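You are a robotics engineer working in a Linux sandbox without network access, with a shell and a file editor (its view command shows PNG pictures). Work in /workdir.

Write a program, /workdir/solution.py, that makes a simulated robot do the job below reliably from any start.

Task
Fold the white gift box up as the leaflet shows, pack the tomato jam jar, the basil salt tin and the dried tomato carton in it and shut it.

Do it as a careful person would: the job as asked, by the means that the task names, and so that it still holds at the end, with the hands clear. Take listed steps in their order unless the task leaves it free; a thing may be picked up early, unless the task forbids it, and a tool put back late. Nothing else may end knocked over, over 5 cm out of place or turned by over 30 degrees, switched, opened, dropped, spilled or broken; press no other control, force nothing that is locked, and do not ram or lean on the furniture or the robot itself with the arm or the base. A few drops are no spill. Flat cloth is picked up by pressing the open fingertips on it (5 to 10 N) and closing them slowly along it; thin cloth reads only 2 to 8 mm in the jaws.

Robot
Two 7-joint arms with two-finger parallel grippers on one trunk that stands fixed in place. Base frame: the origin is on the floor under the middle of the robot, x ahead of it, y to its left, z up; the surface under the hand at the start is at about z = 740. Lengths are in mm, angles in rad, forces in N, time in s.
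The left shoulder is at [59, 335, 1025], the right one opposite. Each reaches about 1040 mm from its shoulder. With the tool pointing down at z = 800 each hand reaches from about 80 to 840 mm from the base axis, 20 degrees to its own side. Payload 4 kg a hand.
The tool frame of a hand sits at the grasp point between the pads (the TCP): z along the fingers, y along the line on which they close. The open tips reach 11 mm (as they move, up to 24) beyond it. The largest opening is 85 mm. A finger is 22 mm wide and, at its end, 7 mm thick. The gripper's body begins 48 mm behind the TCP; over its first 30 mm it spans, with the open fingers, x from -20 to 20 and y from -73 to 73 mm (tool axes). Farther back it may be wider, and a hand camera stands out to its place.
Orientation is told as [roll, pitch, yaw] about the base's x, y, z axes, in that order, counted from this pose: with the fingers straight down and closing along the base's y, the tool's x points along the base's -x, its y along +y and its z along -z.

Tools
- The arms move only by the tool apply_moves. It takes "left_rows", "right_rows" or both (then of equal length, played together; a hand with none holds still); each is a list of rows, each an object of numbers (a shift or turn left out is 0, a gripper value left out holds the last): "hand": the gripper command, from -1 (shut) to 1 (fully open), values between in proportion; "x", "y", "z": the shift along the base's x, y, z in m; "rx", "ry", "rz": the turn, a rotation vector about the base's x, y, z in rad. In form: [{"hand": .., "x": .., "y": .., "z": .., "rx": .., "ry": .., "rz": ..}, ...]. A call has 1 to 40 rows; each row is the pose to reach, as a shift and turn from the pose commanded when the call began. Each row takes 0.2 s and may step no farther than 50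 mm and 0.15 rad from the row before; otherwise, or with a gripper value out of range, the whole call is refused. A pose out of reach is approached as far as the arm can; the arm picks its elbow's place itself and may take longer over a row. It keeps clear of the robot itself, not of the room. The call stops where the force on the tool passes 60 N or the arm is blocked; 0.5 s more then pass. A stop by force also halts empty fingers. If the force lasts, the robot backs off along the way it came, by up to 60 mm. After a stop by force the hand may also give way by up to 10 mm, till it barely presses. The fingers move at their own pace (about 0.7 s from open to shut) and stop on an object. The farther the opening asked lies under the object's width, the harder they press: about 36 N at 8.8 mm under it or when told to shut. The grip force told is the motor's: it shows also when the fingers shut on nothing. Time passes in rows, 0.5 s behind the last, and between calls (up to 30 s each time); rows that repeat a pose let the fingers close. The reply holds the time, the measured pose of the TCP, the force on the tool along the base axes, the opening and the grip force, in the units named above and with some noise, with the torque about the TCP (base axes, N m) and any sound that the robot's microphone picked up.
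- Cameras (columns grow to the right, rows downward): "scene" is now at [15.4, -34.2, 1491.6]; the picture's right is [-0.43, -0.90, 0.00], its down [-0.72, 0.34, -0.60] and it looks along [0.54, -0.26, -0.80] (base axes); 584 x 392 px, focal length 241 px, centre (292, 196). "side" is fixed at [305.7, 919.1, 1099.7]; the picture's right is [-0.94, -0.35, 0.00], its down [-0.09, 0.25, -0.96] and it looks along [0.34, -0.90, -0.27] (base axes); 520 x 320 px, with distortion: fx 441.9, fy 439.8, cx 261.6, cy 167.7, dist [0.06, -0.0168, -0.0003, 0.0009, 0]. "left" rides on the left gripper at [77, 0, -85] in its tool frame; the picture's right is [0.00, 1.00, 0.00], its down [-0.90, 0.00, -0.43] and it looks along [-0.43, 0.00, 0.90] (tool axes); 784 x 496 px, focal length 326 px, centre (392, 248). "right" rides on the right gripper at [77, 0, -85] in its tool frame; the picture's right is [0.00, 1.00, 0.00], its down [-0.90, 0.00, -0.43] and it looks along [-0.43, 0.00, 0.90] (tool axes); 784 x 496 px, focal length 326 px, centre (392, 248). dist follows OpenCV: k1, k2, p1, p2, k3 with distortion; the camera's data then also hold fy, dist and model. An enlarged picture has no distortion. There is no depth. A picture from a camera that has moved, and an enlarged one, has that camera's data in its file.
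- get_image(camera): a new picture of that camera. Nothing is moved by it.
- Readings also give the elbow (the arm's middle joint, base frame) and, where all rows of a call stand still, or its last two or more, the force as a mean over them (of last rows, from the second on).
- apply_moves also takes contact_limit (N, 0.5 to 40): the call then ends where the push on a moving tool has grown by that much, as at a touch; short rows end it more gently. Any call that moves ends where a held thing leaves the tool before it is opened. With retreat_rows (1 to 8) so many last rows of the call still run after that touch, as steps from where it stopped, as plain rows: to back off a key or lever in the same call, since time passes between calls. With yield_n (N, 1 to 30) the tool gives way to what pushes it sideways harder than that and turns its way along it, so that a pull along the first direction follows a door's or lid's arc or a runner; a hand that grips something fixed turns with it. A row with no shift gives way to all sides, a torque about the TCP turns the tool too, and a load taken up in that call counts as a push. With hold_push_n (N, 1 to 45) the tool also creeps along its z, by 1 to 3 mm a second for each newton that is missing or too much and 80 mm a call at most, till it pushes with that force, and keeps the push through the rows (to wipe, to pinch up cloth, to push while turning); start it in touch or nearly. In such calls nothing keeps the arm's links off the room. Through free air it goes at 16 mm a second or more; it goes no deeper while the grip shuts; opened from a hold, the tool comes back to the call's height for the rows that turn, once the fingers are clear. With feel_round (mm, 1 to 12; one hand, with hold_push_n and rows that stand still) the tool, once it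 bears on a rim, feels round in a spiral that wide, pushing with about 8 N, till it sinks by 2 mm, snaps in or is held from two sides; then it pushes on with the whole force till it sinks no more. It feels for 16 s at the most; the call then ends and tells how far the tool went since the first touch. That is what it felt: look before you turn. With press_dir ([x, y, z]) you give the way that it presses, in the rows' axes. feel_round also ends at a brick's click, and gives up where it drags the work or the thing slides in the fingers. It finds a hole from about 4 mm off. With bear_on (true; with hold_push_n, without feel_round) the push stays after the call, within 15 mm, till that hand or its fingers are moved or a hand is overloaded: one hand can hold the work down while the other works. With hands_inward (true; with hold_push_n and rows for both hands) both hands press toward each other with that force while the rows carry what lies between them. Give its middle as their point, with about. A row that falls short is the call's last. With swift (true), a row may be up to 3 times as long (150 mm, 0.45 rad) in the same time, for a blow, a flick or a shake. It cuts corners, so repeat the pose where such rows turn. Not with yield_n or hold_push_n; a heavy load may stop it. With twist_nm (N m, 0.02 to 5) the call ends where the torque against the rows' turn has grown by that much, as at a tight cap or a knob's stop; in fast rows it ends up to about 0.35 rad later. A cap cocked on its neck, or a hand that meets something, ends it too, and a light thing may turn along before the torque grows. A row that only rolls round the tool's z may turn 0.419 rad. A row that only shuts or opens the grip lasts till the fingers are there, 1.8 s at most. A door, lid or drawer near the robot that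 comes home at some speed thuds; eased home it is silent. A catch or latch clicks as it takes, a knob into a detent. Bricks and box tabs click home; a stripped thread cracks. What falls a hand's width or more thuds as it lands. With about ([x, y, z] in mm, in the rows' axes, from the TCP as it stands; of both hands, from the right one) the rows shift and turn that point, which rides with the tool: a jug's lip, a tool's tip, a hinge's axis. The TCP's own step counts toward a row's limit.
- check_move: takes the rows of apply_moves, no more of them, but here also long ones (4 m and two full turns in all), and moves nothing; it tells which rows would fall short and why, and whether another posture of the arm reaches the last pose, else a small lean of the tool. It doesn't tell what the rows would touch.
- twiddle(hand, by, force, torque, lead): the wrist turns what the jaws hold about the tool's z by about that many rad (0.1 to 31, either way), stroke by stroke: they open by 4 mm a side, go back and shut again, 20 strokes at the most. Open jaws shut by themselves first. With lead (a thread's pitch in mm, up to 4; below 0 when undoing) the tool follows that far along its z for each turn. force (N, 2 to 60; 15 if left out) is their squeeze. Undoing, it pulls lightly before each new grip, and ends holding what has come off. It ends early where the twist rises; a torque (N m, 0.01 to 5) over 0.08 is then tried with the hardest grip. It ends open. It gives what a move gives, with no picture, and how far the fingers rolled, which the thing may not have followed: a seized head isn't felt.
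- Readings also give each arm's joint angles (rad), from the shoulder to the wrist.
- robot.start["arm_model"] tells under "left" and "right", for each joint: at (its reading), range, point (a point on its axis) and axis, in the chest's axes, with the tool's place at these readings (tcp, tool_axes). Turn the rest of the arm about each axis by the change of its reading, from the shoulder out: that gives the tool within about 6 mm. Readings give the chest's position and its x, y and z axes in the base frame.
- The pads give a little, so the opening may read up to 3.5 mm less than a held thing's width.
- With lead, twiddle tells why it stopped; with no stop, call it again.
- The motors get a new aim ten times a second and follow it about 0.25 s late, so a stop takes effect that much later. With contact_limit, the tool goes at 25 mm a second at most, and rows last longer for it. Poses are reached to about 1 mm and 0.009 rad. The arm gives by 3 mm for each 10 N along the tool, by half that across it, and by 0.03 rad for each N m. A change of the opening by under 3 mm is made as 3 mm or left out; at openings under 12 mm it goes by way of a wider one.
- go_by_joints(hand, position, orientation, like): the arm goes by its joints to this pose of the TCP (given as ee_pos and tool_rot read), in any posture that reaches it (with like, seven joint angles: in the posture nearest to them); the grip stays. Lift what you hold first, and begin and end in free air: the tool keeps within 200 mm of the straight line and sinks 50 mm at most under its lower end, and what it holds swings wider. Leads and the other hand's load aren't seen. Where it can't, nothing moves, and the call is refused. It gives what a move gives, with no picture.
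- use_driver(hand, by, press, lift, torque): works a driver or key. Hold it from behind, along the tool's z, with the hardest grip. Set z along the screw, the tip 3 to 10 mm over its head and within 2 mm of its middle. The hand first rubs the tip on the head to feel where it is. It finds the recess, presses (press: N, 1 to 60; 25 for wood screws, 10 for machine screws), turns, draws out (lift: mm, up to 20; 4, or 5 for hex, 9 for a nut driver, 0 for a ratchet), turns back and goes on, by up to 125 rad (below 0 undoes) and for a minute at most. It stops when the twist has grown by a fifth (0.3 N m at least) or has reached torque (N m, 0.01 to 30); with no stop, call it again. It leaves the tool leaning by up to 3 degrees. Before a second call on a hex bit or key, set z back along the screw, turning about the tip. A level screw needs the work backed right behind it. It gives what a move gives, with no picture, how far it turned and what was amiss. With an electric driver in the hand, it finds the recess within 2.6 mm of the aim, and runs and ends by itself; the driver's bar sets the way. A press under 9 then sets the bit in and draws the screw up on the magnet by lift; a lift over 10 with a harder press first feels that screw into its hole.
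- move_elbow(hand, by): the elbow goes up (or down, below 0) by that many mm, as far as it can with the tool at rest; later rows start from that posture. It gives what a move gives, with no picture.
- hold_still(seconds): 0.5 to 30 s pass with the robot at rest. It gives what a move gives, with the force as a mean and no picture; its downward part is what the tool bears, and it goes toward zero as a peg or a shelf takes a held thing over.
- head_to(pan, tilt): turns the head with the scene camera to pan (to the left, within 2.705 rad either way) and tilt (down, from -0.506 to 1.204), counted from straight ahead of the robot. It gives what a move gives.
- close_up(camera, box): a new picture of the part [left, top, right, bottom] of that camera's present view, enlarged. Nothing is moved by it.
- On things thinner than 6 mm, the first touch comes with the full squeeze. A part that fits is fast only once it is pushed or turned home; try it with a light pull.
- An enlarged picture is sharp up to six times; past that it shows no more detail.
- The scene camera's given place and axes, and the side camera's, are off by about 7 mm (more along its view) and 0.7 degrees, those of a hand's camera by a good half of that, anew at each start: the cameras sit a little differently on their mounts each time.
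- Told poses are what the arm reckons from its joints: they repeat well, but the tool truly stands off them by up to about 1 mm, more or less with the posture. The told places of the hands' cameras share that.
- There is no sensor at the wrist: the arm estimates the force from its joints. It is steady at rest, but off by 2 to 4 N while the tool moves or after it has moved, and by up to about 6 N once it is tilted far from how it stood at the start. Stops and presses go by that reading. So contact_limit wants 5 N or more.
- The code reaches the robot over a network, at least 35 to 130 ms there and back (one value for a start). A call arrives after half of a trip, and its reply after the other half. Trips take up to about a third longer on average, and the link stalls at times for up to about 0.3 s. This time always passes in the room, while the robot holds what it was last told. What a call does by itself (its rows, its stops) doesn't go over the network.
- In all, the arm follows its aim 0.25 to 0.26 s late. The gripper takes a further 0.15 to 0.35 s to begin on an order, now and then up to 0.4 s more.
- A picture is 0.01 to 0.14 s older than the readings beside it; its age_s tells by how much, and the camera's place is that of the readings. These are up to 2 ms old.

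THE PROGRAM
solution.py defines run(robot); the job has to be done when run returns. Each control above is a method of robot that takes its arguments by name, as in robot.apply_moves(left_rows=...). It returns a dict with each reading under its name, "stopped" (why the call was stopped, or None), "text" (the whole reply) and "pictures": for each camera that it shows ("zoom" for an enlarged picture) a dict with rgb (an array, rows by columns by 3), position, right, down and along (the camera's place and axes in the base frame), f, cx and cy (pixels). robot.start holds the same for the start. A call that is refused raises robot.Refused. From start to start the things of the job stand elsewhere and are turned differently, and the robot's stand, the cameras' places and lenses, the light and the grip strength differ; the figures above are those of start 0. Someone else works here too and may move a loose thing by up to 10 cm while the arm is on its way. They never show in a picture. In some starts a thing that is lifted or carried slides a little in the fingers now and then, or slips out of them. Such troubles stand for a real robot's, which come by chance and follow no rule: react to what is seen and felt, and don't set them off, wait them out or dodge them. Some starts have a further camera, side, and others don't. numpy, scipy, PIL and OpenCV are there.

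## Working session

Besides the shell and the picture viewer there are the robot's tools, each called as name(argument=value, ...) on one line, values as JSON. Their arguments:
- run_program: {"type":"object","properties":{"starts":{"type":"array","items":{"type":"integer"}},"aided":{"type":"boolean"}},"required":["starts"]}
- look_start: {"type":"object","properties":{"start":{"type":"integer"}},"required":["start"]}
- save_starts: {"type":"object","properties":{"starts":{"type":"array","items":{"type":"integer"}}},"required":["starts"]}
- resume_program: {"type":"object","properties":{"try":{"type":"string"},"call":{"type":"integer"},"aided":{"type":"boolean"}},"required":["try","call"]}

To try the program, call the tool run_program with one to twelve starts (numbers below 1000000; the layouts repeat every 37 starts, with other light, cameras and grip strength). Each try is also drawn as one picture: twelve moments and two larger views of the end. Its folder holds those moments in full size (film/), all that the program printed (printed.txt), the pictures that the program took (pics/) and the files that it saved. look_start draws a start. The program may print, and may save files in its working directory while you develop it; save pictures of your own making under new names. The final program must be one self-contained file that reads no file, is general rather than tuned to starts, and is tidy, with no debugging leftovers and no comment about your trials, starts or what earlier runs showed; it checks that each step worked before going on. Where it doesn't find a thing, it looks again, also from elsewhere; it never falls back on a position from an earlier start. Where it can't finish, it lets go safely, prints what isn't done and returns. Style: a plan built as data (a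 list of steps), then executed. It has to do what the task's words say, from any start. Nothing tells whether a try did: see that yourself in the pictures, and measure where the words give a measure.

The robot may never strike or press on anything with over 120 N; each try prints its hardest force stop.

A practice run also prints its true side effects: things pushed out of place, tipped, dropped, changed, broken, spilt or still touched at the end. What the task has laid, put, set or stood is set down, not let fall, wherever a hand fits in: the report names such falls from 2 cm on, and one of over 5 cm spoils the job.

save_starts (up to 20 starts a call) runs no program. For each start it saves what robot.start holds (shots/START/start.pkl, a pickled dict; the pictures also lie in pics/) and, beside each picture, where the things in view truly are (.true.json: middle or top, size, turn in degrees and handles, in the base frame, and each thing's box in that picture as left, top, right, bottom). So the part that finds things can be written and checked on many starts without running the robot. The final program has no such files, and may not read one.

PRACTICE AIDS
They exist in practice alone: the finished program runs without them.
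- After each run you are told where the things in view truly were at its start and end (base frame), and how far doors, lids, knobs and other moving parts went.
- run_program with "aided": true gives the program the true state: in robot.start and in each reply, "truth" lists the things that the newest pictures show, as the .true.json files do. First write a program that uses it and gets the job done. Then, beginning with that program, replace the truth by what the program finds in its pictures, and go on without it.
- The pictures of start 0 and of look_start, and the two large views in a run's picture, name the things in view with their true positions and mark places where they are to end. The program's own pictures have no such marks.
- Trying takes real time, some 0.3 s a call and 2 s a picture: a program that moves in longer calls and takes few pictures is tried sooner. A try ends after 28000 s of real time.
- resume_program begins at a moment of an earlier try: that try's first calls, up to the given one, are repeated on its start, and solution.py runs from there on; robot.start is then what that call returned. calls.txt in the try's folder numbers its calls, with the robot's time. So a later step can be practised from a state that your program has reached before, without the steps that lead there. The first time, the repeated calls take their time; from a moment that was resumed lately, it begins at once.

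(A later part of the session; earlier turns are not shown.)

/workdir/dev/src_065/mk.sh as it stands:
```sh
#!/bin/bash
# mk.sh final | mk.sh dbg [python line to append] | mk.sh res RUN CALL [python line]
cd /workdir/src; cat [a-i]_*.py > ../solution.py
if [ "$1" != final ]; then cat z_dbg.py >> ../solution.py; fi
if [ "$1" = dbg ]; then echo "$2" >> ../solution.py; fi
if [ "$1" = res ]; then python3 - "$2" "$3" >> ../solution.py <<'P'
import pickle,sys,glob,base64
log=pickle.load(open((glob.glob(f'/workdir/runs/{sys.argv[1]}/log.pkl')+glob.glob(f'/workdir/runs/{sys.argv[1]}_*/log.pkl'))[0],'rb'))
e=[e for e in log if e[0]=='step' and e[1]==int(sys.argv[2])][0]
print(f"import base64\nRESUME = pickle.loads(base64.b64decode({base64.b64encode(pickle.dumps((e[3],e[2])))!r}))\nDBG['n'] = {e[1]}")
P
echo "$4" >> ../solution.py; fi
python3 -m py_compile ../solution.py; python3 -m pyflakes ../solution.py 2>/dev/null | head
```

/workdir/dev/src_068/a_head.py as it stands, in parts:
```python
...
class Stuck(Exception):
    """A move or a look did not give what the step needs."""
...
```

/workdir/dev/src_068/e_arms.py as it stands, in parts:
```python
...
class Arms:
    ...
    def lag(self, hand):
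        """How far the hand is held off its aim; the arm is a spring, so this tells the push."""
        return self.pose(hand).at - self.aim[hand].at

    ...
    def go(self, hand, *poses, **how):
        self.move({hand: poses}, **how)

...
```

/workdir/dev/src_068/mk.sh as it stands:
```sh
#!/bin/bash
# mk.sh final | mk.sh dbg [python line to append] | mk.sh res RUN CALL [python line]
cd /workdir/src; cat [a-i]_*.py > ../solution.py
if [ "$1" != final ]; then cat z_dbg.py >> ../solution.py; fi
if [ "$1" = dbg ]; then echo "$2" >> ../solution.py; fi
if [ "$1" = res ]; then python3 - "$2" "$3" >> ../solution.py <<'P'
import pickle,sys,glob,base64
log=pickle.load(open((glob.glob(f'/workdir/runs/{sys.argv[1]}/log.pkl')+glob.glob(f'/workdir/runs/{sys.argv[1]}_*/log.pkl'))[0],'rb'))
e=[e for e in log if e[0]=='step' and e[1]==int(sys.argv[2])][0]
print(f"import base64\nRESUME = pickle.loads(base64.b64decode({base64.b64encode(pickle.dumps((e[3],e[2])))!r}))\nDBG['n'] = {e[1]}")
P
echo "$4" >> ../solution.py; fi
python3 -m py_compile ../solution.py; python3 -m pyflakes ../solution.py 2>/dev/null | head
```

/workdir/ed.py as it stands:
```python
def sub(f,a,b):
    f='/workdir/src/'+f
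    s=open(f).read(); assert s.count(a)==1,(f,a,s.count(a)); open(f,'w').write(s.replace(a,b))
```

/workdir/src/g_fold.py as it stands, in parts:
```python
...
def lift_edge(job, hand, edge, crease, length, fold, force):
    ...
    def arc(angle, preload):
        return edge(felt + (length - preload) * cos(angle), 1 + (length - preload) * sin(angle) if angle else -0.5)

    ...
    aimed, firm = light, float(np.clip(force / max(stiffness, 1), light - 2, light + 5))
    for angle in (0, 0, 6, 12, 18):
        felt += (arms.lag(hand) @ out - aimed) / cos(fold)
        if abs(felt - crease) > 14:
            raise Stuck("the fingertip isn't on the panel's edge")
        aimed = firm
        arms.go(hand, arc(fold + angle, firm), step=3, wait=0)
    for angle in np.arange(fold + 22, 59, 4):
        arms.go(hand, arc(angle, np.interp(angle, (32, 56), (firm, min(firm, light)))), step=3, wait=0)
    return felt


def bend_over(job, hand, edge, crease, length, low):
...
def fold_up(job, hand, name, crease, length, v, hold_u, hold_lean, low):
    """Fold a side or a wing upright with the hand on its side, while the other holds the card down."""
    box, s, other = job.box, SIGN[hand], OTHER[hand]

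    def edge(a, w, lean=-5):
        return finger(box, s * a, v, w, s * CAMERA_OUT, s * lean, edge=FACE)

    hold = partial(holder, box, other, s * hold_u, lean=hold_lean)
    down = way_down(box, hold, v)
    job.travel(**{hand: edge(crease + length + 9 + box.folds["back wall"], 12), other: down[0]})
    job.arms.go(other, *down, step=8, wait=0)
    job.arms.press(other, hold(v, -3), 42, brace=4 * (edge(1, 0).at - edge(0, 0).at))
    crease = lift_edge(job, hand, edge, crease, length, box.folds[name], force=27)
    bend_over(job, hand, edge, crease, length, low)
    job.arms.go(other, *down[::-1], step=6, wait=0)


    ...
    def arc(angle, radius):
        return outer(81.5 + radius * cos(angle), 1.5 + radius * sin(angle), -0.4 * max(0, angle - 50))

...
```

run_program(starts=[895,934,973,778,1172], aided=true)

```text
start 895: the program ran to its end; ended at 166 s after 96 calls; force stops 0; side effects: none; picture: runs/072_start895/film.png
truly, at the start (base frame, mm): white gift box middle [619.0, 89.0, 741.0], turned -2.0 degrees; tomato jam jar middle [601.0, -136.0, 759.0], turned -37.0 degrees; white gift box inside top [620.0, 90.0, 743.0], turned -2.0 degrees; basil salt tin middle [678.0, -221.0, 753.0], turned 57.0 degrees; dried tomato carton middle [577.0, -221.0, 753.0], turned -161.0 degrees; white gift box left back ear middle [514.0, 198.0, 741.0], turned to 0.0 degrees (shut 90.0, open 0.0); white gift box left side middle [509.0, 93.0, 741.0], turned to 0.0 degrees (shut 90.0, open 0.0); white gift box back wall middle [624.0, 194.0, 741.0], turned to -0.0 degrees (shut 90.0, open 0.0); white gift box left lid wing middle [528.0, 302.0, 741.0], turned to 0.0 degrees (shut 90.0, open 0.0); white gift box lid middle [628.0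, 295.0, 741.0], turned to 0.0 degrees (shut 90.0, open 0.0); white gift box left front ear middle [504.0, -14.0, 741.0], turned to -0.0 degrees (shut 90.0, open 0.0); white gift box inner wall middle [613.0, -71.0, 741.0], turned to 0.0 degrees (shut 90.0, open 0.0); white gift box right back ear middle [734.0, 189.0, 741.0], turned to 0.0 degrees (shut 90.0, open 0.0); white gift box front wall middle [615.0, -17.0, 741.0], turned to -0.0 degrees (shut 90.0, open 0.0); white gift box wall top middle [614.0, -44.0, 741.0], turned to -0.0 degrees (shut 90.0, open 0.0); white gift box lid flap middle [632.0, 391.0, 741.0], turned to 0.0 degrees (shut 90.0, open 0.0)
truly, at the end (base frame, mm): white gift box middle [489.0, 172.0, 742.0], turned 89.0 degrees; tomato jam jar middle [601.0, -136.0, 759.0], turned -37.0 degrees; white gift box inside top [487.0, 172.0, 743.0], turned 89.0 degrees; basil salt tin middle [678.0, -221.0, 753.0], turned 57.0 degrees; dried tomato carton middle [577.0, -221.0, 753.0], turned -161.0 degrees; white gift box right back ear middle [392.0, 280.0, 763.0], turned to -36.1 degrees (shut 90.0, open 0.0); white gift box left side middle [487.0, 82.0, 765.0], turned to 81.8 degrees (shut 90.0, open 0.0); white gift box left back ear middle [386.0, 69.0, 763.0], turned to -35.1 degrees (shut 90.0, open 0.0); white gift box right side middle [491.0, 262.0, 765.0], turned to 82.1 degrees (shut 90.0, open 0.0); white gift box back wall middle [383.0, 175.0, 742.0], turned to 0.0 degrees (shut 90.0, open 0.0); white gift box left front ear middle [589.0, 63.0, 763.0], turned to -34.4 degrees (shut 90.0, open 0.0); white gift box right front ear middle [594.0, 276.0, 763.0], turned to -36.1 degrees (shut 90.0, open 0.0); white gift box right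 lid wing middle [282.0, 278.0, 742.0], turned to 0.0 degrees (shut 90.0, open 0.0); white gift box left lid wing middle [277.0, 77.0, 742.0], turned to 0.1 degrees (shut 90.0, open 0.0); white gift box lid middle [283.0, 177.0, 741.0], turned to -0.0 degrees (shut 90.0, open 0.0); white gift box front wall middle [595.0, 169.0, 742.0], turned to 0.0 degrees (shut 90.0, open 0.0)
truly, parts that move: white gift box left back ear turns from 90 (shut) to 0 (open) degrees: 0 at the start, -67.1 to 0.1 on the way, -35.1 at the end; white gift box left side turns from 90 (shut) to 0 (open) degrees: 0 at the start, 0 to 158.6 on the way, 81.8 at the end; white gift box back wall turns from 90 (shut) to 0 (open) degrees: -0 at the start, -0 to -0 on the way, 0 at the end; white gift box left lid wing turns from 90 (shut) to 0 (open) degrees: 0 at the start, 0 to 0.1 on the way, 0.1 at the end; white gift box lid turns from 90 (shut) to 0 (open) degrees: 0 at the start, 0 to 0 on the way, -0 at the end; white gift box left front ear turns from 90 (shut) to 0 (open) degrees: -0 at the start, -67.2 to -0 on the way, -34.4 at the end; white gift box inner wall turns from 90 (shut) to 0 (open) degrees: 0 at the start, 0 to 0 on the way, -0 at the end; white gift box right back ear turns from 90 (shut) to 0 (open) degrees: 0 at the start, -75 to 0 on the way, -36.1 at the end
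The box is folded, packed and shut.

start 934: the program ran to its end; ended at 164 s after 96 calls; force stops 0; side effects: none; picture: runs/072_start934/film.png
truly, at the start (base frame, mm): white gift box middle [611.0, 55.0, 741.0], turned -14.0 degrees; tomato jam jar middle [842.0, -130.0, 759.0], turned -26.0 degrees; white gift box inside top [611.0, 56.0, 743.0], turned -14.0 degrees; basil salt tin middle [516.0, -178.0, 753.0], turned -115.0 degrees; dried tomato carton middle [666.0, -224.0, 753.0], turned -47.0 degrees; white gift box left back ear middle [530.0, 184.0, 741.0], turned to 0.0 degrees (shut 90.0, open 0.0); white gift box left side middle [504.0, 82.0, 741.0], turned to 0.0 degrees (shut 90.0, open 0.0); white gift box back wall middle [637.0, 157.0, 741.0], turned to -0.0 degrees (shut 90.0, open 0.0); white gift box left lid wing middle [565.0, 282.0, 741.0], turned to 0.0 degrees (shut 90.0, open 0.0); white gift box left front ear middle [477.0, -22.0, 741.0], turned to -0.0 degrees (shut 90.0, open 0.0); white gift box lid middle [662.0, 255.0, 741.0], turned to 0.0 degrees (shut 90.0, open 0.0); white gift box front wall middle [585.0, -48.0, 741.0], turned to -0.0 degrees (shut 90.0, open 0.0); white gift box right back ear middle [744.0, 130.0, 741.0], turned to 0.0 degrees (shut 90.0, open 0.0); white gift box wall top middle [578.0, -74.0, 741.0], turned to -0.0 degrees (shut 90.0, open 0.0); white gift box right side middle [718.0, 28.0, 741.0], turned to 0.0 degrees (shut 90.0, open 0.0); white gift box inner wall middle [572.0, -100.0, 741.0], turned to 0.0 degrees (shut 90.0, open 0.0)
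truly, at the end (base frame, mm): white gift box middle [497.0, 174.0, 742.0], turned 86.0 degrees; tomato jam jar middle [842.0, -130.0, 759.0], turned -26.0 degrees; white gift box inside top [495.0, 175.0, 743.0], turned 86.0 degrees; basil salt tin middle [516.0, -178.0, 753.0], turned -115.0 degrees; dried tomato carton middle [666.0, -224.0, 753.0], turned -47.0 degrees; white gift box right back ear middle [405.0, 287.0, 763.0], turned to -36.4 degrees (shut 90.0, open 0.0); white gift box left side middle [490.0, 85.0, 765.0], turned to 81.7 degrees (shut 90.0, open 0.0); white gift box left back ear middle [389.0, 77.0, 763.0], turned to -35.0 degrees (shut 90.0, open 0.0); white gift box right side middle [504.0, 264.0, 765.0], turned to 82.5 degrees (shut 90.0, open 0.0); white gift box back wall middle [392.0, 182.0, 742.0], turned to -0.0 degrees (shut 90.0, open 0.0); white gift box left front ear middle [591.0, 61.0, 763.0], turned to -33.9 degrees (shut 90.0, open 0.0); white gift box right front ear middle [607.0, 273.0, 763.0], turned to -36.3 degrees (shut 90.0, open 0.0); white gift box right lid wing middle [296.0, 291.0, 742.0], turned to 0.0 degrees (shut 90.0, open 0.0); white gift box left lid wing middle [281.0, 90.0, 742.0], turned to 0.1 degrees (shut 90.0, open 0.0); white gift box lid middle [291.0, 190.0, 742.0], turned to -0.0 degrees (shut 90.0, open 0.0); white gift box front wall middle [603.0, 166.0, 742.0], turned to 0.0 degrees (shut 90.0, open 0.0)
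truly, parts that move: white gift box left back ear turns from 90 (shut) to 0 (open) degrees: 0 at the start, -69.4 to 0.2 on the way, -35 at the end; white gift box left side turns from 90 (shut) to 0 (open) degrees: 0 at the start, 0 to 159.4 on the way, 81.7 at the end; white gift box back wall turns from 90 (shut) to 0 (open) degrees: -0 at the start, -0 to -0 on the way, -0 at the end; white gift box left lid wing turns from 90 (shut) to 0 (open) degrees: 0 at the start, 0 to 0.1 on the way, 0.1 at the end; white gift box left front ear turns from 90 (shut) to 0 (open) degrees: -0 at the start, -69.4 to 0.1 on the way, -33.9 at the end; white gift box lid turns from 90 (shut) to 0 (open) degrees: 0 at the start, -0.1 to 0 on the way, -0 at the end; white gift box front wall turns from 90 (shut) to 0 (open) degrees: -0 at the start, -0 to -0 on the way, 0 at the end; white gift box right back ear turns from 90 (shut) to 0 (open) degrees: 0 at the start, -76.4 to 0.1 on the way, -36.4 at the end
The box is folded, packed and shut.

start 973: the program ran to its end; ended at 131 s after 81 calls; force stops 0; side effects: none; picture: runs/072_start973/film.png
truly, at the start (base frame, mm): white gift box middle [623.0, 115.0, 741.0], turned 74.0 degrees; tomato jam jar middle [666.0, -299.0, 759.0], turned -117.0 degrees; white gift box inside top [622.0, 116.0, 743.0], turned 74.0 degrees; basil salt tin middle [623.0, -148.0, 753.0], turned -24.0 degrees; dried tomato carton middle [761.0, -235.0, 753.0], turned 29.0 degrees; white gift box back wall middle [522.0, 144.0, 741.0], turned to -0.0 degrees (shut 90.0, open 0.0); white gift box right back ear middle [553.0, 250.0, 741.0], turned to 0.0 degrees (shut 90.0, open 0.0); white gift box lid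 middle [425.0, 172.0, 741.0], turned to 0.0 degrees (shut 90.0, open 0.0); white gift box right lid wing middle [450.0, 270.0, 741.0], turned to 0.0 degrees (shut 90.0, open 0.0); white gift box left back ear middle [492.0, 38.0, 741.0], turned to 0.0 degrees (shut 90.0, open 0.0); white gift box right side middle [654.0, 221.0, 741.0], turned to 0.0 degrees (shut 90.0, open 0.0); white gift box left lid wing middle [394.0, 77.0, 741.0], turned to 0.0 degrees (shut 90.0, open 0.0); white gift box left side middle [593.0, 9.0, 741.0], turned to 0.0 degrees (shut 90.0, open 0.0); white gift box lid flap middle [333.0, 199.0, 741.0], turned to 0.0 degrees (shut 90.0, open 0.0); white gift box front wall middle [725.0, 86.0, 741.0], turned to -0.0 degrees (shut 90.0, open 0.0); white gift box right front ear middle [757.0, 192.0, 741.0], turned to -0.0 degrees (shut 90.0, open 0.0)
truly, at the end (base frame, mm): white gift box middle [491.0, 178.0, 742.0], turned 88.0 degrees; tomato jam jar middle [666.0, -299.0, 759.0], turned -117.0 degrees; white gift box inside top [490.0, 178.0, 743.0], turned 88.0 degrees; basil salt tin middle [623.0, -148.0, 753.0], turned -24.0 degrees; dried tomato carton middle [761.0, -235.0, 753.0], turned 29.0 degrees; white gift box right back ear middle [394.0, 286.0, 763.0], turned to -36.6 degrees (shut 90.0, open 0.0); white gift box left side middle [489.0, 88.0, 765.0], turned to 81.8 degrees (shut 90.0, open 0.0); white gift box left back ear middle [388.0, 75.0, 763.0], turned to -35.1 degrees (shut 90.0, open 0.0); white gift box right side middle [494.0, 267.0, 765.0], turned to 82.6 degrees (shut 90.0, open 0.0); white gift box back wall middle [386.0, 181.0, 741.0], turned to -0.0 degrees (shut 90.0, open 0.0); white gift box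 left front ear middle [591.0, 69.0, 763.0], turned to -34.2 degrees (shut 90.0, open 0.0); white gift box right front ear middle [596.0, 282.0, 763.0], turned to -36.6 degrees (shut 90.0, open 0.0); white gift box right lid wing middle [285.0, 284.0, 742.0], turned to 0.0 degrees (shut 90.0, open 0.0); white gift box left lid wing middle [279.0, 83.0, 742.0], turned to 0.0 degrees (shut 90.0, open 0.0); white gift box lid middle [285.0, 183.0, 741.0], turned to 0.0 degrees (shut 90.0, open 0.0); white gift box front wall middle [597.0, 175.0, 742.0], turned to 0.0 degrees (shut 90.0, open 0.0)
truly, parts that move: white gift box back wall turns from 90 (shut) to 0 (open) degrees: -0 at the start, -0 to -0 on the way, -0 at the end; white gift box right back ear turns from 90 (shut) to 0 (open) degrees: 0 at the start, -77.1 to 0.1 on the way, -36.6 at the end; white gift box lid turns from 90 (shut) to 0 (open) degrees: 0 at the start, 0 to 0 on the way, 0 at the end; white gift box right lid wing turns from 90 (shut) to 0 (open) degrees: 0 at the start, 0 to 0 on the way, 0 at the end; white gift box left back ear turns from 90 (shut) to 0 (open) degrees: 0 at the start, -72.2 to 0.1 on the way, -35.1 at the end; white gift box right side turns from 90 (shut) to 0 (open) degrees: 0 at the start, 0 to 160.9 on the way, 82.6 at the end; white gift box left lid wing turns from 90 (shut) to 0 (open) degrees: 0 at the start, 0 to 0 on the way, 0 at the end; white gift box left side turns from 90 (shut) to 0 (open) degrees: 0 at the start, 0 to 159.8 on the way, 81.8 at the end
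The box is folded, packed and shut.

start 778: the program ran to its end; ended at 143 s after 89 calls; force stops 0; side effects: none; picture: runs/072_start778/film.png
truly, at the start (base frame, mm): white gift box middle [601.0, 156.0, 741.0], turned 54.0 degrees; tomato jam jar middle [643.0, -249.0, 759.0], turned -57.0 degrees; white gift box inside top [599.0, 157.0, 743.0], turned 54.0 degrees; basil salt tin middle [623.0, -103.0, 753.0], turned -84.0 degrees; dried tomato carton middle [753.0, -199.0, 753.0], turned -139.0 degrees; white gift box left back ear middle [451.0, 129.0, 741.0], turned to 0.0 degrees (shut 90.0, open 0.0); white gift box left lid wing middle [373.0, 199.0, 741.0], turned to 0.0 degrees (shut 90.0, open 0.0); white gift box back wall middle [516.0, 219.0, 741.0], turned to -0.0 degrees (shut 90.0, open 0.0); white gift box left side middle [535.0, 67.0, 741.0], turned to 0.0 degrees (shut 90.0, open 0.0); white gift box lid middle [435.0, 278.0, 741.0], turned to 0.0 degrees (shut 90.0, open 0.0); white gift box left front ear middle [622.0, 3.0, 741.0], turned to -0.0 degrees (shut 90.0, open 0.0); white gift box lid flap middle [358.0, 335.0, 741.0], turned to 0.0 degrees (shut 90.0, open 0.0); white gift box right back ear middle [582.0, 307.0, 741.0], turned to 0.0 degrees (shut 90.0, open 0.0); white gift box right lid wing middle [492.0, 361.0, 741.0], turned to 0.0 degrees (shut 90.0, open 0.0); white gift box right side middle [667.0, 245.0, 741.0], turned to 0.0 degrees (shut 90.0, open 0.0); white gift box front wall middle [686.0, 93.0, 741.0], turned to -0.0 degrees (shut 90.0, open 0.0)
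truly, at the end (base frame, mm): white gift box middle [492.0, 171.0, 742.0], turned 88.0 degrees; tomato jam jar middle [643.0, -249.0, 759.0], turned -57.0 degrees; white gift box inside top [491.0, 171.0, 743.0], turned 88.0 degrees; basil salt tin middle [623.0, -103.0, 753.0], turned -84.0 degrees; dried tomato carton middle [753.0, -199.0, 753.0], turned -139.0 degrees; white gift box left side middle [489.0, 81.0, 765.0], turned to 81.8 degrees (shut 90.0, open 0.0); white gift box right back ear middle [396.0, 280.0, 763.0], turned to -36.1 degrees (shut 90.0, open 0.0); white gift box left back ear middle [389.0, 69.0, 763.0], turned to -35.1 degrees (shut 90.0, open 0.0); white gift box right side middle [495.0, 261.0, 765.0], turned to 82.1 degrees (shut 90.0, open 0.0); white gift box back wall middle [387.0, 175.0, 742.0], turned to 0.0 degrees (shut 90.0, open 0.0); white gift box left front ear middle [591.0, 62.0, 763.0], turned to -34.3 degrees (shut 90.0, open 0.0); white gift box right front ear middle [598.0, 275.0, 763.0], turned to -35.9 degrees (shut 90.0, open 0.0); white gift box right lid wing middle [286.0, 278.0, 742.0], turned to 0.0 degrees (shut 90.0, open 0.0); white gift box left lid wing middle [280.0, 78.0, 742.0], turned to 0.0 degrees (shut 90.0, open 0.0); white gift box lid middle [286.0, 178.0, 742.0], turned to -0.0 degrees (shut 90.0, open 0.0); white gift box front wall middle [598.0, 168.0, 742.0], turned to 0.0 degrees (shut 90.0, open 0.0)
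truly, parts that move: white gift box left back ear turns from 90 (shut) to 0 (open) degrees: 0 at the start, -71 to 0.1 on the way, -35.1 at the end; white gift box left lid wing turns from 90 (shut) to 0 (open) degrees: 0 at the start, 0 to 0 on the way, 0 at the end; white gift box back wall turns from 90 (shut) to 0 (open) degrees: -0 at the start, -0 to -0 on the way, 0 at the end; white gift box left side turns from 90 (shut) to 0 (open) degrees: 0 at the start, 0 to 159.9 on the way, 81.8 at the end; white gift box lid turns from 90 (shut) to 0 (open) degrees: 0 at the start, -0.1 to 0 on the way, -0 at the end; white gift box left front ear turns from 90 (shut) to 0 (open) degrees: -0 at the start, -71.1 to 0.1 on the way, -34.3 at the end; white gift box lid flap turns from 90 (shut) to 0 (open) degrees: 0 at the start, 0 to 0 on the way, -0 at the end; white gift box right back ear turns from 90 (shut) to 0 (open) degrees: 0 at the start, -75.7 to 0.1 on the way, -36.1 at the end
The box is folded, packed and shut.

start 1172: the program ran to its end; ended at 212 s after 135 calls; force stops 0; side effects: none; picture: runs/072_start1172/film.png
truly, at the start (base frame, mm): white gift box middle [531.0, -4.0, 741.0], turned 126.0 degrees; tomato jam jar middle [759.0, -112.0, 759.0], turned 126.0 degrees; white gift box inside top [530.0, -5.0, 743.0], turned 126.0 degrees; basil salt tin middle [942.0, -69.0, 753.0], turned -76.0 degrees; dried tomato carton middle [847.0, -115.0, 753.0], turned 128.0 degrees; white gift box right side middle [467.0, 86.0, 741.0], turned to 0.0 degrees (shut 90.0, open 0.0); white gift box left lid wing middle [419.0, -207.0, 741.0], turned to 0.0 degrees (shut 90.0, open 0.0); white gift box right front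 ear middle [554.0, 149.0, 741.0], turned to -0.0 degrees (shut 90.0, open 0.0); white gift box right back ear middle [381.0, 25.0, 741.0], turned to 0.0 degrees (shut 90.0, open 0.0); white gift box left back ear middle [510.0, -155.0, 741.0], turned to 0.0 degrees (shut 90.0, open 0.0); white gift box front wall middle [617.0, 58.0, 741.0], turned to -0.0 degrees (shut 90.0, open 0.0); white gift box lid middle [363.0, -124.0, 741.0], turned to 0.0 degrees (shut 90.0, open 0.0); white gift box back wall middle [445.0, -65.0, 741.0], turned to -0.0 degrees (shut 90.0, open 0.0); white gift box wall top middle [639.0, 74.0, 741.0], turned to -0.0 degrees (shut 90.0, open 0.0); white gift box lid flap middle [285.0, -180.0, 741.0], turned to 0.0 degrees (shut 90.0, open 0.0); white gift box right lid wing middle [302.0, -44.0, 741.0], turned to 0.0 degrees (shut 90.0, open 0.0)
truly, at the end (base frame, mm): white gift box middle [492.0, 180.0, 742.0], turned 93.0 degrees; tomato jam jar middle [759.0, -112.0, 759.0], turned 126.0 degrees; white gift box inside top [491.0, 180.0, 743.0], turned 93.0 degrees; basil salt tin middle [942.0, -69.0, 753.0], turned -76.0 degrees; dried tomato carton middle [847.0, -115.0, 753.0], turned 128.0 degrees; white gift box left back ear middle [398.0, 70.0, 763.0], turned to -34.5 degrees (shut 90.0, open 0.0); white gift box right side middle [487.0, 270.0, 765.0], turned to 82.1 degrees (shut 90.0, open 0.0); white gift box right back ear middle [387.0, 280.0, 763.0], turned to -36.2 degrees (shut 90.0, open 0.0); white gift box left side middle [497.0, 90.0, 765.0], turned to 81.6 degrees (shut 90.0, open 0.0); white gift box back wall middle [387.0, 174.0, 742.0], turned to 0.0 degrees (shut 90.0, open 0.0); white gift box right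 front ear middle [588.0, 292.0, 763.0], turned to -35.8 degrees (shut 90.0, open 0.0); white gift box left front ear middle [601.0, 80.0, 763.0], turned to -33.3 degrees (shut 90.0, open 0.0); white gift box left lid wing middle [289.0, 68.0, 742.0], turned to 0.0 degrees (shut 90.0, open 0.0); white gift box right lid wing middle [278.0, 269.0, 742.0], turned to 0.0 degrees (shut 90.0, open 0.0); white gift box lid middle [286.0, 169.0, 742.0], turned to -0.0 degrees (shut 90.0, open 0.0); white gift box front wall middle [598.0, 186.0, 742.0], turned to 0.0 degrees (shut 90.0, open 0.0)
truly, parts that move: white gift box right side turns from 90 (shut) to 0 (open) degrees: 0 at the start, 0 to 160.7 on the way, 82.1 at the end; white gift box left lid wing turns from 90 (shut) to 0 (open) degrees: 0 at the start, 0 to 0 on the way, 0 at the end; white gift box right front ear turns from 90 (shut) to 0 (open) degrees: -0 at the start, -75.8 to 0.1 on the way, -35.8 at the end; white gift box right back ear turns from 90 (shut) to 0 (open) degrees: 0 at the start, -75.7 to 0.1 on the way, -36.2 at the end; white gift box left back ear turns from 90 (shut) to 0 (open) degrees: 0 at the start, -55.2 to 0.1 on the way, -34.5 at the end; white gift box front wall turns from 90 (shut) to 0 (open) degrees: -0 at the start, -0 to 0.1 on the way, 0 at the end; white gift box lid turns from 90 (shut) to 0 (open) degrees: 0 at the start, -0.1 to 0 on the way, -0 at the end; white gift box back wall turns from 90 (shut) to 0 (open) degrees: -0 at the start, -0 to 0.1 on the way, 0 at the end
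The box is folded, packed and shut.
```

```bash
cd /workdir/runs; for d in 072_*; do echo $d; cut -c1-60 $d/steps.txt | tail -2; done; for d in 072_start1172 072_start895; do grep "right side" -A90 $d/moves.txt | grep -E "lift_edge|look" | sed 's/L\[[^]]*\] e[0-9.]* f\[[^]]*\] //' | cut -c1-150; echo; done
```

```text
072_start1172
57 t=103 d up the left side x1  look 487,176,92.5 LS=83 LFE=
135 t=212  up the right side x3  look 493,181,93.2 RS=81 RFE
072_start778
63 t=109 d up the left side x1  look 489,171,87.7 LS=83 LFE=
89 t=142  up the right side x1  look 491,171,87.8 RS=83 RFE=
072_start895
70 t=130 d up the left side x1  look 488,172,88.4 LS=83 LFE=
96 t=166  up the right side x1  look 489,172,88.4 RS=83 RFE=
072_start934
70 t=130 d up the left side x1  look 495,175,85.9 LS=83 LFE=
96 t=164  up the right side x1  look 497,176,86.0 RS=82 RFE=
072_start973
55 t=99 d up the left side x1  look 490,176,88.2 LS=83 LFE=-
81 t=130  up the right side x1  look 491,177,88.1 RS=83 RFE=
61 t=110.8 lift_edge:828 R[-153.8,0.8,1.3] e4.5 f[-2,1,7] elb-34 box487,175,93,0
62 t=112.8 lift_edge:830 R[-145.9,-0.7,2.2] e17.3 f[-23,6,12] elb-25 box487,175,93,0
63 t=113.8 lift_edge:838 R[-145.7,-0.7,2.3] e20.2 f[-26,5,8] elb-23 box487,175,93,0
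64 t=114.7 lift_edge:838 R[-145.7,-0.9,2.3] e20.4 f[-27,4,8] elb-23 box487,175,93,0
65 t=115.7 lift_edge:838 R[-145.6,-0.8,2.2] e20.7 f[-25,2,1] elb-23 box487,175,93,0
66 t=116.5 lift_edge:838 R[-145.5,-1.0,4.6] e21.1 f[-26,1,-1] elb-23 box487,175,93,0 RS=3
67 t=117.3 lift_edge:838 R[-145.2,-1.2,7.2] e21.1 f[-26,1,-1] elb-24 box487,176,93,0 RS=6
68 t=118.1 lift_edge:840 R[-144.8,-1.2,9.1] e21.4 f[-26,2,-1] elb-24 box487,176,93,0 RS=9
69 t=119.7 lift_edge:840 R[-120.4,1.1,16.1] e2.7 f[-1,0,0] elb-24 box488,179,93,0 RS=0
70 t=121.3 lift_edge:840 R[-120.6,0.2,15.9] e0.5 f[-1,0,0] elb-25 box488,179,93,0
71 t=122.1 lift_edge:840 R[-119.6,0.0,18.4] e1.0 f[-1,1,-1] elb-25 box488,179,93,0
72 t=122.9 lift_edge:840 R[-119.7,0.7,19.5] e0.7 f[-1,0,-1] elb-25 box489,178,93,0
73 t=123.7 lift_edge:840 R[-118.3,0.5,22.3] e1.1 f[-1,-1,0] elb-25 box489,178,93,0
74 t=124.5 lift_edge:840 R[-117.3,0.3,23.9] e0.8 f[-2,0,0] elb-25 box489,178,93,0
75 t=125.4 lift_edge:840 R[-115.8,0.0,25.8] e1.0 f[0,0,-1] elb-25 box489,178,93,0
76 t=126.2 lift_edge:840 R[-115.1,0.7,27.3] e0.8 f[-1,-1,-1] elb-25 box489,178,93,0
77 t=127.0 lift_edge:840 R[-113.5,0.5,28.5] e0.5 f[-1,0,-1] elb-25 box489,178,93,0
  look 489,178,92.8 RS=0 RFE=-1 RBE=-0 err 0.7,0.6,-0.2 ag500/561
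87 t=147.9 lift_edge:828 R[-154.0,0.8,1.5] e4.6 f[-3,3,9] elb-33 box488,177,93,0
88 t=150.0 lift_edge:830 R[-145.9,-1.4,1.7] e17.3 f[-24,7,14] elb-24 box488,177,93,0
89 t=151.0 lift_edge:838 R[-145.8,-1.5,1.8] e21.1 f[-28,5,8] elb-23 box489,177,93,0
90 t=151.8 lift_edge:838 R[-145.7,-1.4,1.9] e21.3 f[-29,5,9] elb-22 box489,177,93,0
91 t=152.8 lift_edge:838 R[-145.0,-2.2,2.1] e21.0 f[-27,2,2] elb-22 box489,178,93,0
92 t=153.6 lift_edge:838 R[-144.6,-2.4,3.5] e21.9 f[-27,1,0] elb-22 box489,178,93,0 RS=2
93 t=154.4 lift_edge:838 R[-144.4,-2.5,6.4] e22.4 f[-27,1,0] elb-22 box489,178,93,0 RS=5
94 t=155.3 lift_edge:840 R[-143.9,-2.8,8.4] e22.4 f[-28,0,0] elb-22 box490,178,93,0 RS=8
95 t=156.1 lift_edge:840 R[-143.5,-2.7,10.1] e22.8 f[-28,1,0] elb-23 box490,179,93,0 RS=10
96 t=156.9 lift_edge:840 R[-143.1,-2.9,11.8] e23.3 f[-27,1,0] elb-23 box490,179,93,0 RS=12
97 t=157.7 lift_edge:840 R[-118.0,-0.7,17.8] e1.2 f[2,1,1] elb-25 box491,181,93,0 RS=0
98 t=158.5 lift_edge:840 R[-117.7,0.3,19.3] e0.4 f[0,0,0] elb-24 box491,181,93,0
99 t=159.3 lift_edge:840 R[-117.5,0.6,21.6] e0.7 f[-1,0,0] elb-24 box491,181,93,0
100 t=160.2 lift_edge:840 R[-116.2,0.0,23.2] e0.3 f[-1,1,0] elb-24 box491,181,93,0
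101 t=161.0 lift_edge:840 R[-114.9,0.1,25.6] e0.8 f[-1,1,0] elb-24 box491,181,93,0
102 t=161.8 lift_edge:840 R[-113.7,0.3,27.0] e0.5 f[-1,1,0] elb-24 box491,181,93,0
103 t=162.6 lift_edge:840 R[-112.0,0.4,29.5] e1.4 f[0,1,-1] elb-24 box491,181,93,0
  look 491,180,93.2 RS=1 RFE=-1 RBE=-0 err 0.8,1.0,0.2 ag506/560
113 t=184.3 lift_edge:828 R[-154.5,0.5,1.6] e4.7 f[-2,1,6] elb-34 box491,179,93,0
114 t=186.3 lift_edge:830 R[-145.9,-1.0,1.9] e17.3 f[-23,7,12] elb-25 box491,179,93,0
115 t=187.6 lift_edge:838 R[-145.8,-1.0,2.0] e21.4 f[-28,6,8] elb-23 box491,179,93,0
116 t=188.4 lift_edge:838 R[-145.6,-1.2,2.0] e21.7 f[-27,6,8] elb-23 box491,179,93,0
117 t=189.4 lift_edge:838 R[-145.6,-1.5,2.0] e22.0 f[-26,3,0] elb-23 box491,179,93,0
118 t=190.2 lift_edge:838 R[-143.8,-2.7,4.7] e20.8 f[-24,1,0] elb-23 box492,182,93,0 RS=3
119 t=191.2 lift_edge:838 R[-143.3,-2.9,6.9] e22.3 f[-25,2,0] elb-23 box492,182,93,0 RS=6
120 t=192.0 lift_edge:840 R[-142.8,-2.8,9.0] e22.3 f[-27,2,1] elb-23 box492,182,93,0 RS=8
121 t=192.8 lift_edge:840 R[-142.6,-2.9,10.3] e22.9 f[-27,2,1] elb-23 box492,182,93,0 RS=10
122 t=193.7 lift_edge:840 R[-141.7,-2.9,12.8] e22.8 f[-27,1,1] elb-24 box492,182,93,0 RS=13
123 t=194.5 lift_edge:840 R[-141.2,-2.9,14.3] e23.0 f[-27,1,1] elb-24 box492,182,93,0 RS=15
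124 t=195.3 lift_edge:840 R[-140.1,-3.1,17.8] e22.3 f[-27,1,4] elb-24 box492,182,93,0 RS=19
125 t=196.1 lift_edge:840 R[-139.2,-3.3,20.6] e22.0 f[-28,2,5] elb-25 box492,182,93,0 RS=23
126 t=196.9 lift_edge:840 R[-136.8,-3.1,24.6] e20.6 f[-28,4,8] elb-25 box492,183,93,0 RS=28
127 t=197.7 lift_edge:840 R[-134.8,-3.2,28.6] e19.9 f[-27,2,10] elb-26 box493,183,93,0 RS=34
128 t=198.6 lift_edge:840 R[-132.3,-3.4,32.2] e19.2 f[-27,5,12] elb-27 box493,183,93,0 RS=39
129 t=199.4 lift_edge:840 R[-129.7,-3.3,35.2] e18.8 f[-25,5,16] elb-27 box493,183,93,0 RS=44
  look 493,181,93.2 RS=81 RFE=-33 RBE=-34 err 0.7,0.6,0.2 ag510/600

74 t=137.6 lift_edge:828 R[-154.4,0.9,1.2] e4.3 f[-2,2,7] elb-65 box488,171,89,0
75 t=139.7 lift_edge:830 R[-145.5,-0.7,1.6] e16.9 f[-25,5,14] elb-55 box488,171,89,0
76 t=140.7 lift_edge:838 R[-145.5,-0.8,1.7] e18.7 f[-26,4,8] elb-53 box488,171,89,0
77 t=141.5 lift_edge:838 R[-145.4,-0.8,1.7] e18.8 f[-26,4,8] elb-53 box488,172,89,0
78 t=142.6 lift_edge:838 R[-145.1,-0.9,1.8] e18.9 f[-25,2,1] elb-52 box488,172,89,0
79 t=143.6 lift_edge:838 R[-145.2,-1.1,4.6] e19.8 f[-24,2,1] elb-53 box488,172,89,0 RS=3
80 t=144.5 lift_edge:838 R[-144.5,-1.1,7.4] e19.3 f[-25,2,3] elb-53 box488,172,89,0 RS=7
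81 t=145.3 lift_edge:840 R[-144.4,-1.3,9.2] e19.9 f[-25,2,2] elb-54 box488,172,89,0 RS=9
82 t=146.1 lift_edge:840 R[-143.3,-1.6,11.5] e19.6 f[-27,2,2] elb-54 box489,173,89,0 RS=12
83 t=147.0 lift_edge:840 R[-142.6,-1.7,14.0] e19.8 f[-27,1,1] elb-54 box489,173,89,0 RS=15
84 t=147.8 lift_edge:840 R[-142.0,-1.8,15.8] e20.1 f[-26,1,3] elb-54 box489,173,89,0 RS=18
85 t=148.7 lift_edge:840 R[-140.7,-1.8,18.8] e19.7 f[-26,1,4] elb-54 box489,173,89,0 RS=21
86 t=149.6 lift_edge:840 R[-139.7,-2.0,21.6] e19.8 f[-26,1,6] elb-55 box489,173,89,0 RS=25
87 t=150.4 lift_edge:840 R[-138.2,-2.0,23.8] e19.6 f[-27,3,7] elb-55 box489,173,89,0 RS=28
88 t=151.2 lift_edge:840 R[-136.2,-2.2,27.8] e19.1 f[-26,2,10] elb-56 box489,173,89,0 RS=33
89 t=152.1 lift_edge:840 R[-132.8,-2.3,32.5] e18.1 f[-26,5,14] elb-56 box489,173,89,0 RS=40
90 t=153.1 lift_edge:840 R[-129.9,-2.2,35.2] e17.5 f[-26,4,17] elb-56 box489,173,89,0 RS=45
  look 489,172,88.4 RS=83 RFE=-34 RBE=-34 err 0.2,0.2,-0.6 ag551/608
```

```bash
cd /workdir/runs; grep "left side" -A22 072_start1172/moves.txt | cut -c1-170 | head -24; grep "right side" -A14 072_start1172/moves.txt | cut -c1-170; grep "right wing" -A14 068_start1172/moves.txt | cut -c1-170;  grep "left wing" -A14 068_start1172/moves.txt | cut -c1-170
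cd ../src; PYTHONPATH=/workdir python3 - <<'P'
from ed import sub
sub('g_fold.py', '''        arms.go(hand, arc(angle, np.interp(angle, (32, 56), (firm, min(firm, light)))), step=3, wait=0)
''', '''        arms.go(hand, arc(angle, np.interp(angle, (32, 56), (firm, min(firm, light)))), step=3, wait=0)
        if np.linalg.norm(arms.lag(hand)) < 4:
            raise Stuck("the fingertip slid off the panel's edge")
''')
sub('g_fold.py', '''42, brace=4 * (edge''', '''42, brace=BRACE * (edge''')
P
./mk.sh res 072_start1172 57 'BRACE=8; OVERRIDE=False; UNTIL="fold up the right side"'
```

```text
== fold up the left side
32 t=70.9 fold_up:862 L[155.2,0.3,12.4] e1.0 f[0,0,0] R[0.4,0.7,12.6] e1.0 f[0,1,1] elb-72 box485,174,92,0
32 t=70.9 fold_up:863 L[155.2,0.3,12.4] e1.0 f[0,0,0] R[0.4,0.7,12.6] e1.0 f[0,1,1] elb-72 box485,174,92,0
33 t=72.3 press:593 L[154.9,0.7,12.8] e0.9 f[0,0,0] R[1.0,0.7,8.0] e11.0 f[-5,4,15] elb-72 box485,174,92,0
34 t=74.1 press:599 L[154.9,1.2,13.0] e1.4 f[0,0,0] R[4.1,-2.0,7.6] e27.7 f[-15,10,40] elb-71 box488,177,92,0
35 t=75.5 lift_edge:828 L[155.2,0.7,0.5] e3.7 f[0,2,8] R[4.3,-2.2,7.6] e27.7 f[-14,9,40] elb-71 box488,177,92,0
36 t=77.5 lift_edge:830 L[148.5,0.7,1.3] e19.7 f[29,-2,9] R[4.3,-2.4,7.6] e27.7 f[-14,9,40] elb-71 box488,178,92,0
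37 t=78.5 lift_edge:838 L[148.4,0.7,1.3] e17.9 f[28,-3,3] R[4.2,-2.4,7.6] e27.7 f[-15,9,40] elb-71 box488,177,92,0
38 t=79.4 lift_edge:838 L[148.3,0.7,1.3] e17.9 f[27,-3,3] R[4.2,-2.5,7.6] e27.7 f[-15,9,40] elb-71 box488,177,92,0
39 t=80.4 lift_edge:838 L[148.2,0.6,4.5] e18.0 f[27,-4,0] R[4.1,-2.6,7.6] e27.7 f[-15,9,40] elb-71 box488,177,92,0 LS=4
40 t=81.4 lift_edge:838 L[147.5,0.5,7.9] e17.8 f[26,-3,0] R[4.0,-2.6,7.6] e27.7 f[-15,9,40] elb-71 box488,177,92,0 LS=8
41 t=82.4 lift_edge:838 L[146.6,0.6,11.2] e17.9 f[27,-2,0] R[3.9,-2.9,7.6] e27.7 f[-15,9,40] elb-71 box488,177,92,0 LS=12
42 t=83.2 lift_edge:840 L[145.9,0.5,13.7] e17.9 f[26,-2,0] R[3.8,-2.9,7.6] e27.7 f[-16,9,41] elb-71 box488,177,92,0 LS=15
43 t=84.0 lift_edge:840 L[145.2,0.5,15.8] e18.0 f[27,-3,2] R[3.7,-3.0,7.6] e27.8 f[-16,9,40] elb-71 box488,177,92,0 LS=18
44 t=84.9 lift_edge:840 L[144.4,0.7,18.7] e18.2 f[27,-2,4] R[3.6,-3.0,7.6] e27.8 f[-16,9,40] elb-71 box488,177,93,0 LS=22
45 t=85.7 lift_edge:840 L[143.3,0.4,20.8] e18.3 f[28,-2,6] R[3.5,-3.1,7.6] e27.8 f[-16,9,40] elb-71 box489,177,93,0 LS=24
46 t=86.5 lift_edge:840 L[142.2,0.5,23.2] e18.4 f[26,-1,8] R[3.5,-3.1,7.6] e27.8 f[-16,9,40] elb-71 box489,177,93,0 LS=28
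47 t=87.3 lift_edge:840 L[140.3,0.5,26.2] e17.9 f[25,-1,10] R[3.4,-3.2,7.6] e27.8 f[-16,9,40] elb-71 box489,177,93,0 LS=32
48 t=88.1 lift_edge:840 L[138.9,0.6,28.7] e18.1 f[24,0,12] R[3.3,-3.0,7.5] e27.7 f[-16,9,40] elb-71 box489,176,93,0 LS=35
49 t=89.0 lift_edge:840 L[136.9,0.4,31.4] e18.0 f[25,0,15] R[3.3,-3.1,7.5] e27.7 f[-16,9,41] elb-71 box489,176,93,0 LS=39
50 t=89.8 lift_edge:840 L[135.3,0.4,33.4] e18.2 f[25,1,17] R[3.2,-3.1,7.5] e27.7 f[-16,8,40] elb-71 box489,176,93,0 LS=42
51 t=90.6 lift_edge:840 L[132.7,0.6,35.8] e17.9 f[24,1,20] R[3.2,-3.2,7.5] e27.7 f[-16,8,40] elb-71 box489,176,93,0 LS=47
52 t=95.0 bend_over:849 L[69.5,1.0,12.7] e11.9 f[10,6,25] R[3.4,-3.3,7.5] e27.7 f[-15,8,40] elb-71 box489,176,93,0 LS=161 LFE=-76 LBE=-76
== fold up the right side
58 t=106.6 fold_up:862 L[0.5,0.3,11.6] e0.7 f[1,1,1] R[-154.6,0.3,13.6] e0.7 f[-2,0,0] elb-36 box487,175,92,0
58 t=106.6 fold_up:863 L[0.5,0.3,11.6] e0.7 f[1,1,1] R[-154.6,0.3,13.6] e0.7 f[-2,0,0] elb-36 box487,175,92,0
59 t=108.0 press:593 L[0.3,-0.1,6.8] e9.9 f[3,5,23] R[-154.6,0.6,13.7] e0.9 f[-2,0,0] elb-36 box487,175,92,0
60 t=109.4 press:599 L[0.2,-0.1,6.7] e18.7 f[11,10,42] R[-154.5,1.0,14.1] e1.5 f[-2,0,0] elb-36 box487,175,92,0
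61 t=110.8 lift_edge:828 L[0.2,-0.1,6.7] e18.7 f[10,9,42] R[-153.8,0.8,1.3] e4.5 f[-2,1,7] elb-34 box487,175,93,0
62 t=112.8 lift_edge:830 L[0.1,-0.2,6.7] e18.7 f[11,9,41] R[-145.9,-0.7,2.2] e17.3 f[-23,6,12] elb-25 box487,175,93,0
63 t=113.8 lift_edge:838 L[0.2,-0.3,6.7] e18.7 f[11,9,41] R[-145.7,-0.7,2.3] e20.2 f[-26,5,8] elb-23 box487,175,93,0
64 t=114.7 lift_edge:838 L[0.3,-0.4,6.7] e18.7 f[11,9,42] R[-145.7,-0.9,2.3] e20.4 f[-27,4,8] elb-23 box487,175,93,0
65 t=115.7 lift_edge:838 L[0.4,-0.5,6.6] e18.8 f[11,10,42] R[-145.6,-0.8,2.2] e20.7 f[-25,2,1] elb-23 box487,175,93,0
66 t=116.5 lift_edge:838 L[0.5,-0.6,6.6] e18.8 f[11,10,42] R[-145.5,-1.0,4.6] e21.1 f[-26,1,-1] elb-23 box487,175,93,0 RS=3
67 t=117.3 lift_edge:838 L[0.6,-0.7,6.6] e18.8 f[12,10,42] R[-145.2,-1.2,7.2] e21.1 f[-26,1,-1] elb-24 box487,176,93,0 RS=6
68 t=118.1 lift_edge:840 L[0.8,-0.8,6.6] e18.9 f[12,9,42] R[-144.8,-1.2,9.1] e21.4 f[-26,2,-1] elb-24 box487,176,93,0 RS=9
69 t=119.7 lift_edge:840 L[2.5,-2.4,6.4] e19.2 f[12,8,41] R[-120.4,1.1,16.1] e2.7 f[-1,0,0] elb-24 box488,179,93,0 RS=0
70 t=121.3 lift_edge:840 L[2.4,-2.5,6.4] e19.2 f[12,8,41] R[-120.6,0.2,15.9] e0.5 f[-1,0,0] elb-25 box488,179,93,0
== crease the right wing
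201 t=452.9 fold_up:861 L[-8.6,208.3,56.2] e1.4 f[1,0,0] R[-160.7,215.4,13.3] e0.7 f[1,1,0] elb-38 box616,171,90,0
202 t=454.7 fold_up:862 L[-8.7,216.6,11.7] e1.9 f[2,0,1] R[-160.5,215.4,13.6] e1.0 f[1,0,0] elb-38 box616,171,90,17
203 t=456.1 press:593 L[-9.0,215.1,5.7] e8.8 f[2,2,22] R[-160.6,215.6,13.8] e1.2 f[1,0,0] elb-38 box615,171,90,21 BW=21
204 t=457.5 press:599 L[-8.9,215.0,5.4] e17.4 f[8,6,43] R[-160.7,215.7,13.9] e1.3 f[1,1,0] elb-38 box615,171,90,21
205 t=459.3 lift_edge:828 L[-9.0,215.0,5.4] e17.4 f[9,6,45] R[-142.5,215.1,1.4] e4.5 f[-5,0,8] elb-26 box615,171,90,21
206 t=461.1 lift_edge:830 L[-9.0,215.0,5.4] e17.4 f[9,6,45] R[-132.3,214.2,1.6] e15.1 f[-24,4,15] elb-17 box615,171,90,21
207 t=462.4 lift_edge:838 L[-9.0,215.0,5.4] e17.4 f[9,6,45] R[-132.2,214.3,1.8] e19.8 f[-31,4,12] elb-14 box615,171,90,21
208 t=463.2 lift_edge:838 L[-9.0,215.0,5.4] e17.4 f[9,6,45] R[-132.2,214.3,1.8] e20.3 f[-31,4,12] elb-14 box615,171,90,21
209 t=464.2 lift_edge:838 L[-9.0,215.0,5.4] e17.4 f[9,6,45] R[-132.4,214.1,1.9] e20.6 f[-31,3,7] elb-13 box615,171,90,21
210 t=465.0 lift_edge:838 L[-9.0,215.0,5.4] e17.4 f[9,6,45] R[-132.4,214.1,2.0] e21.0 f[-30,2,3] elb-13 box615,171,90,21
211 t=465.8 lift_edge:838 L[-9.0,215.0,5.4] e17.4 f[9,6,45] R[-132.3,214.1,3.3] e21.2 f[-30,2,1] elb-14 box615,171,90,21 RW=2
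212 t=468.4 lift_edge:839 L[-8.9,215.0,5.4] e17.4 f[10,6,45] R[-123.8,214.0,26.2] e18.2 f[-30,4,14] elb-20 box615,171,90,21 RW=38
213 t=472.5 bend_over:848 L[-8.7,214.9,5.9] e17.7 f[15,6,45] R[-65.6,212.4,6.2] e12.9 f[-16,3,22] elb-25 box615,171,90,21 RW=172
214 t=476.2 bend_over:849 L[-9.0,214.9,5.6] e17.5 f[11,6,46] R[-111.5,215.2,31.0] e0.6 f[0,1,0] elb-43 box615,171,90,21 RW=93
== crease the left wing
183 t=417.8 fold_up:861 L[159.8,215.2,12.9] e0.7 f[-2,-2,-1] R[8.7,207.2,56.0] e1.4 f[-1,0,0] elb-63 box616,170,90,0
184 t=419.6 fold_up:862 L[159.8,215.2,12.8] e0.7 f[-2,-2,-1] R[8.5,215.0,12.0] e0.5 f[1,1,2] elb-52 box615,170,90,16
185 t=421.1 press:593 L[159.7,215.4,13.0] e0.8 f[-2,-2,-1] R[8.9,214.8,6.9] e9.9 f[-5,4,18] elb-51 box615,170,90,20
186 t=422.9 press:599 L[159.4,215.7,13.4] e1.3 f[-2,-2,-1] R[9.0,214.6,6.5] e26.0 f[-20,12,45] elb-49 box616,171,90,20
187 t=424.7 lift_edge:828 L[142.5,215.5,0.9] e4.1 f[3,0,7] R[9.0,214.6,6.5] e26.0 f[-20,12,44] elb-49 box616,171,90,20
188 t=426.5 lift_edge:830 L[132.7,215.9,1.1] e15.2 f[29,-3,10] R[9.1,214.6,6.5] e26.0 f[-20,12,45] elb-49 box616,171,90,20
189 t=427.5 lift_edge:838 L[132.6,215.9,1.2] e15.2 f[30,-4,3] R[9.1,214.6,6.5] e26.0 f[-20,12,45] elb-49 box616,171,90,20
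190 t=428.3 lift_edge:838 L[132.6,215.8,1.2] e15.3 f[30,-4,2] R[9.1,214.6,6.5] e26.0 f[-20,12,45] elb-49 box616,171,90,20
191 t=429.4 lift_edge:838 L[132.5,216.0,3.8] e15.4 f[30,-5,0] R[9.1,214.6,6.5] e26.0 f[-20,12,45] elb-49 box616,171,90,20 LW=4
192 t=430.3 lift_edge:838 L[132.4,216.0,7.1] e15.6 f[32,-4,1] R[9.1,214.5,6.5] e26.0 f[-20,12,45] elb-49 box616,171,90,20 LW=9
193 t=431.1 lift_edge:838 L[131.6,215.9,9.5] e15.1 f[31,-4,1] R[9.1,214.5,6.5] e26.0 f[-20,12,45] elb-49 box616,171,90,20 LW=13
194 t=433.7 lift_edge:839 L[106.7,216.0,23.7] e1.9 f[5,-1,3] R[9.0,214.5,6.5] e26.0 f[-19,12,44] elb-49 box616,171,90,20 LW=74
195 t=437.7 bend_over:848 L[67.2,214.1,5.4] e12.2 f[16,1,26] R[9.7,214.0,7.1] e26.3 f[-27,12,49] elb-59 box616,171,90,20 LW=172
196 t=441.5 bend_over:849 L[111.8,215.7,31.2] e1.0 f[-2,-1,-1] R[10.8,213.3,6.5] e25.9 f[-19,10,44] elb-49 box616,171,90,20 LW=93
```

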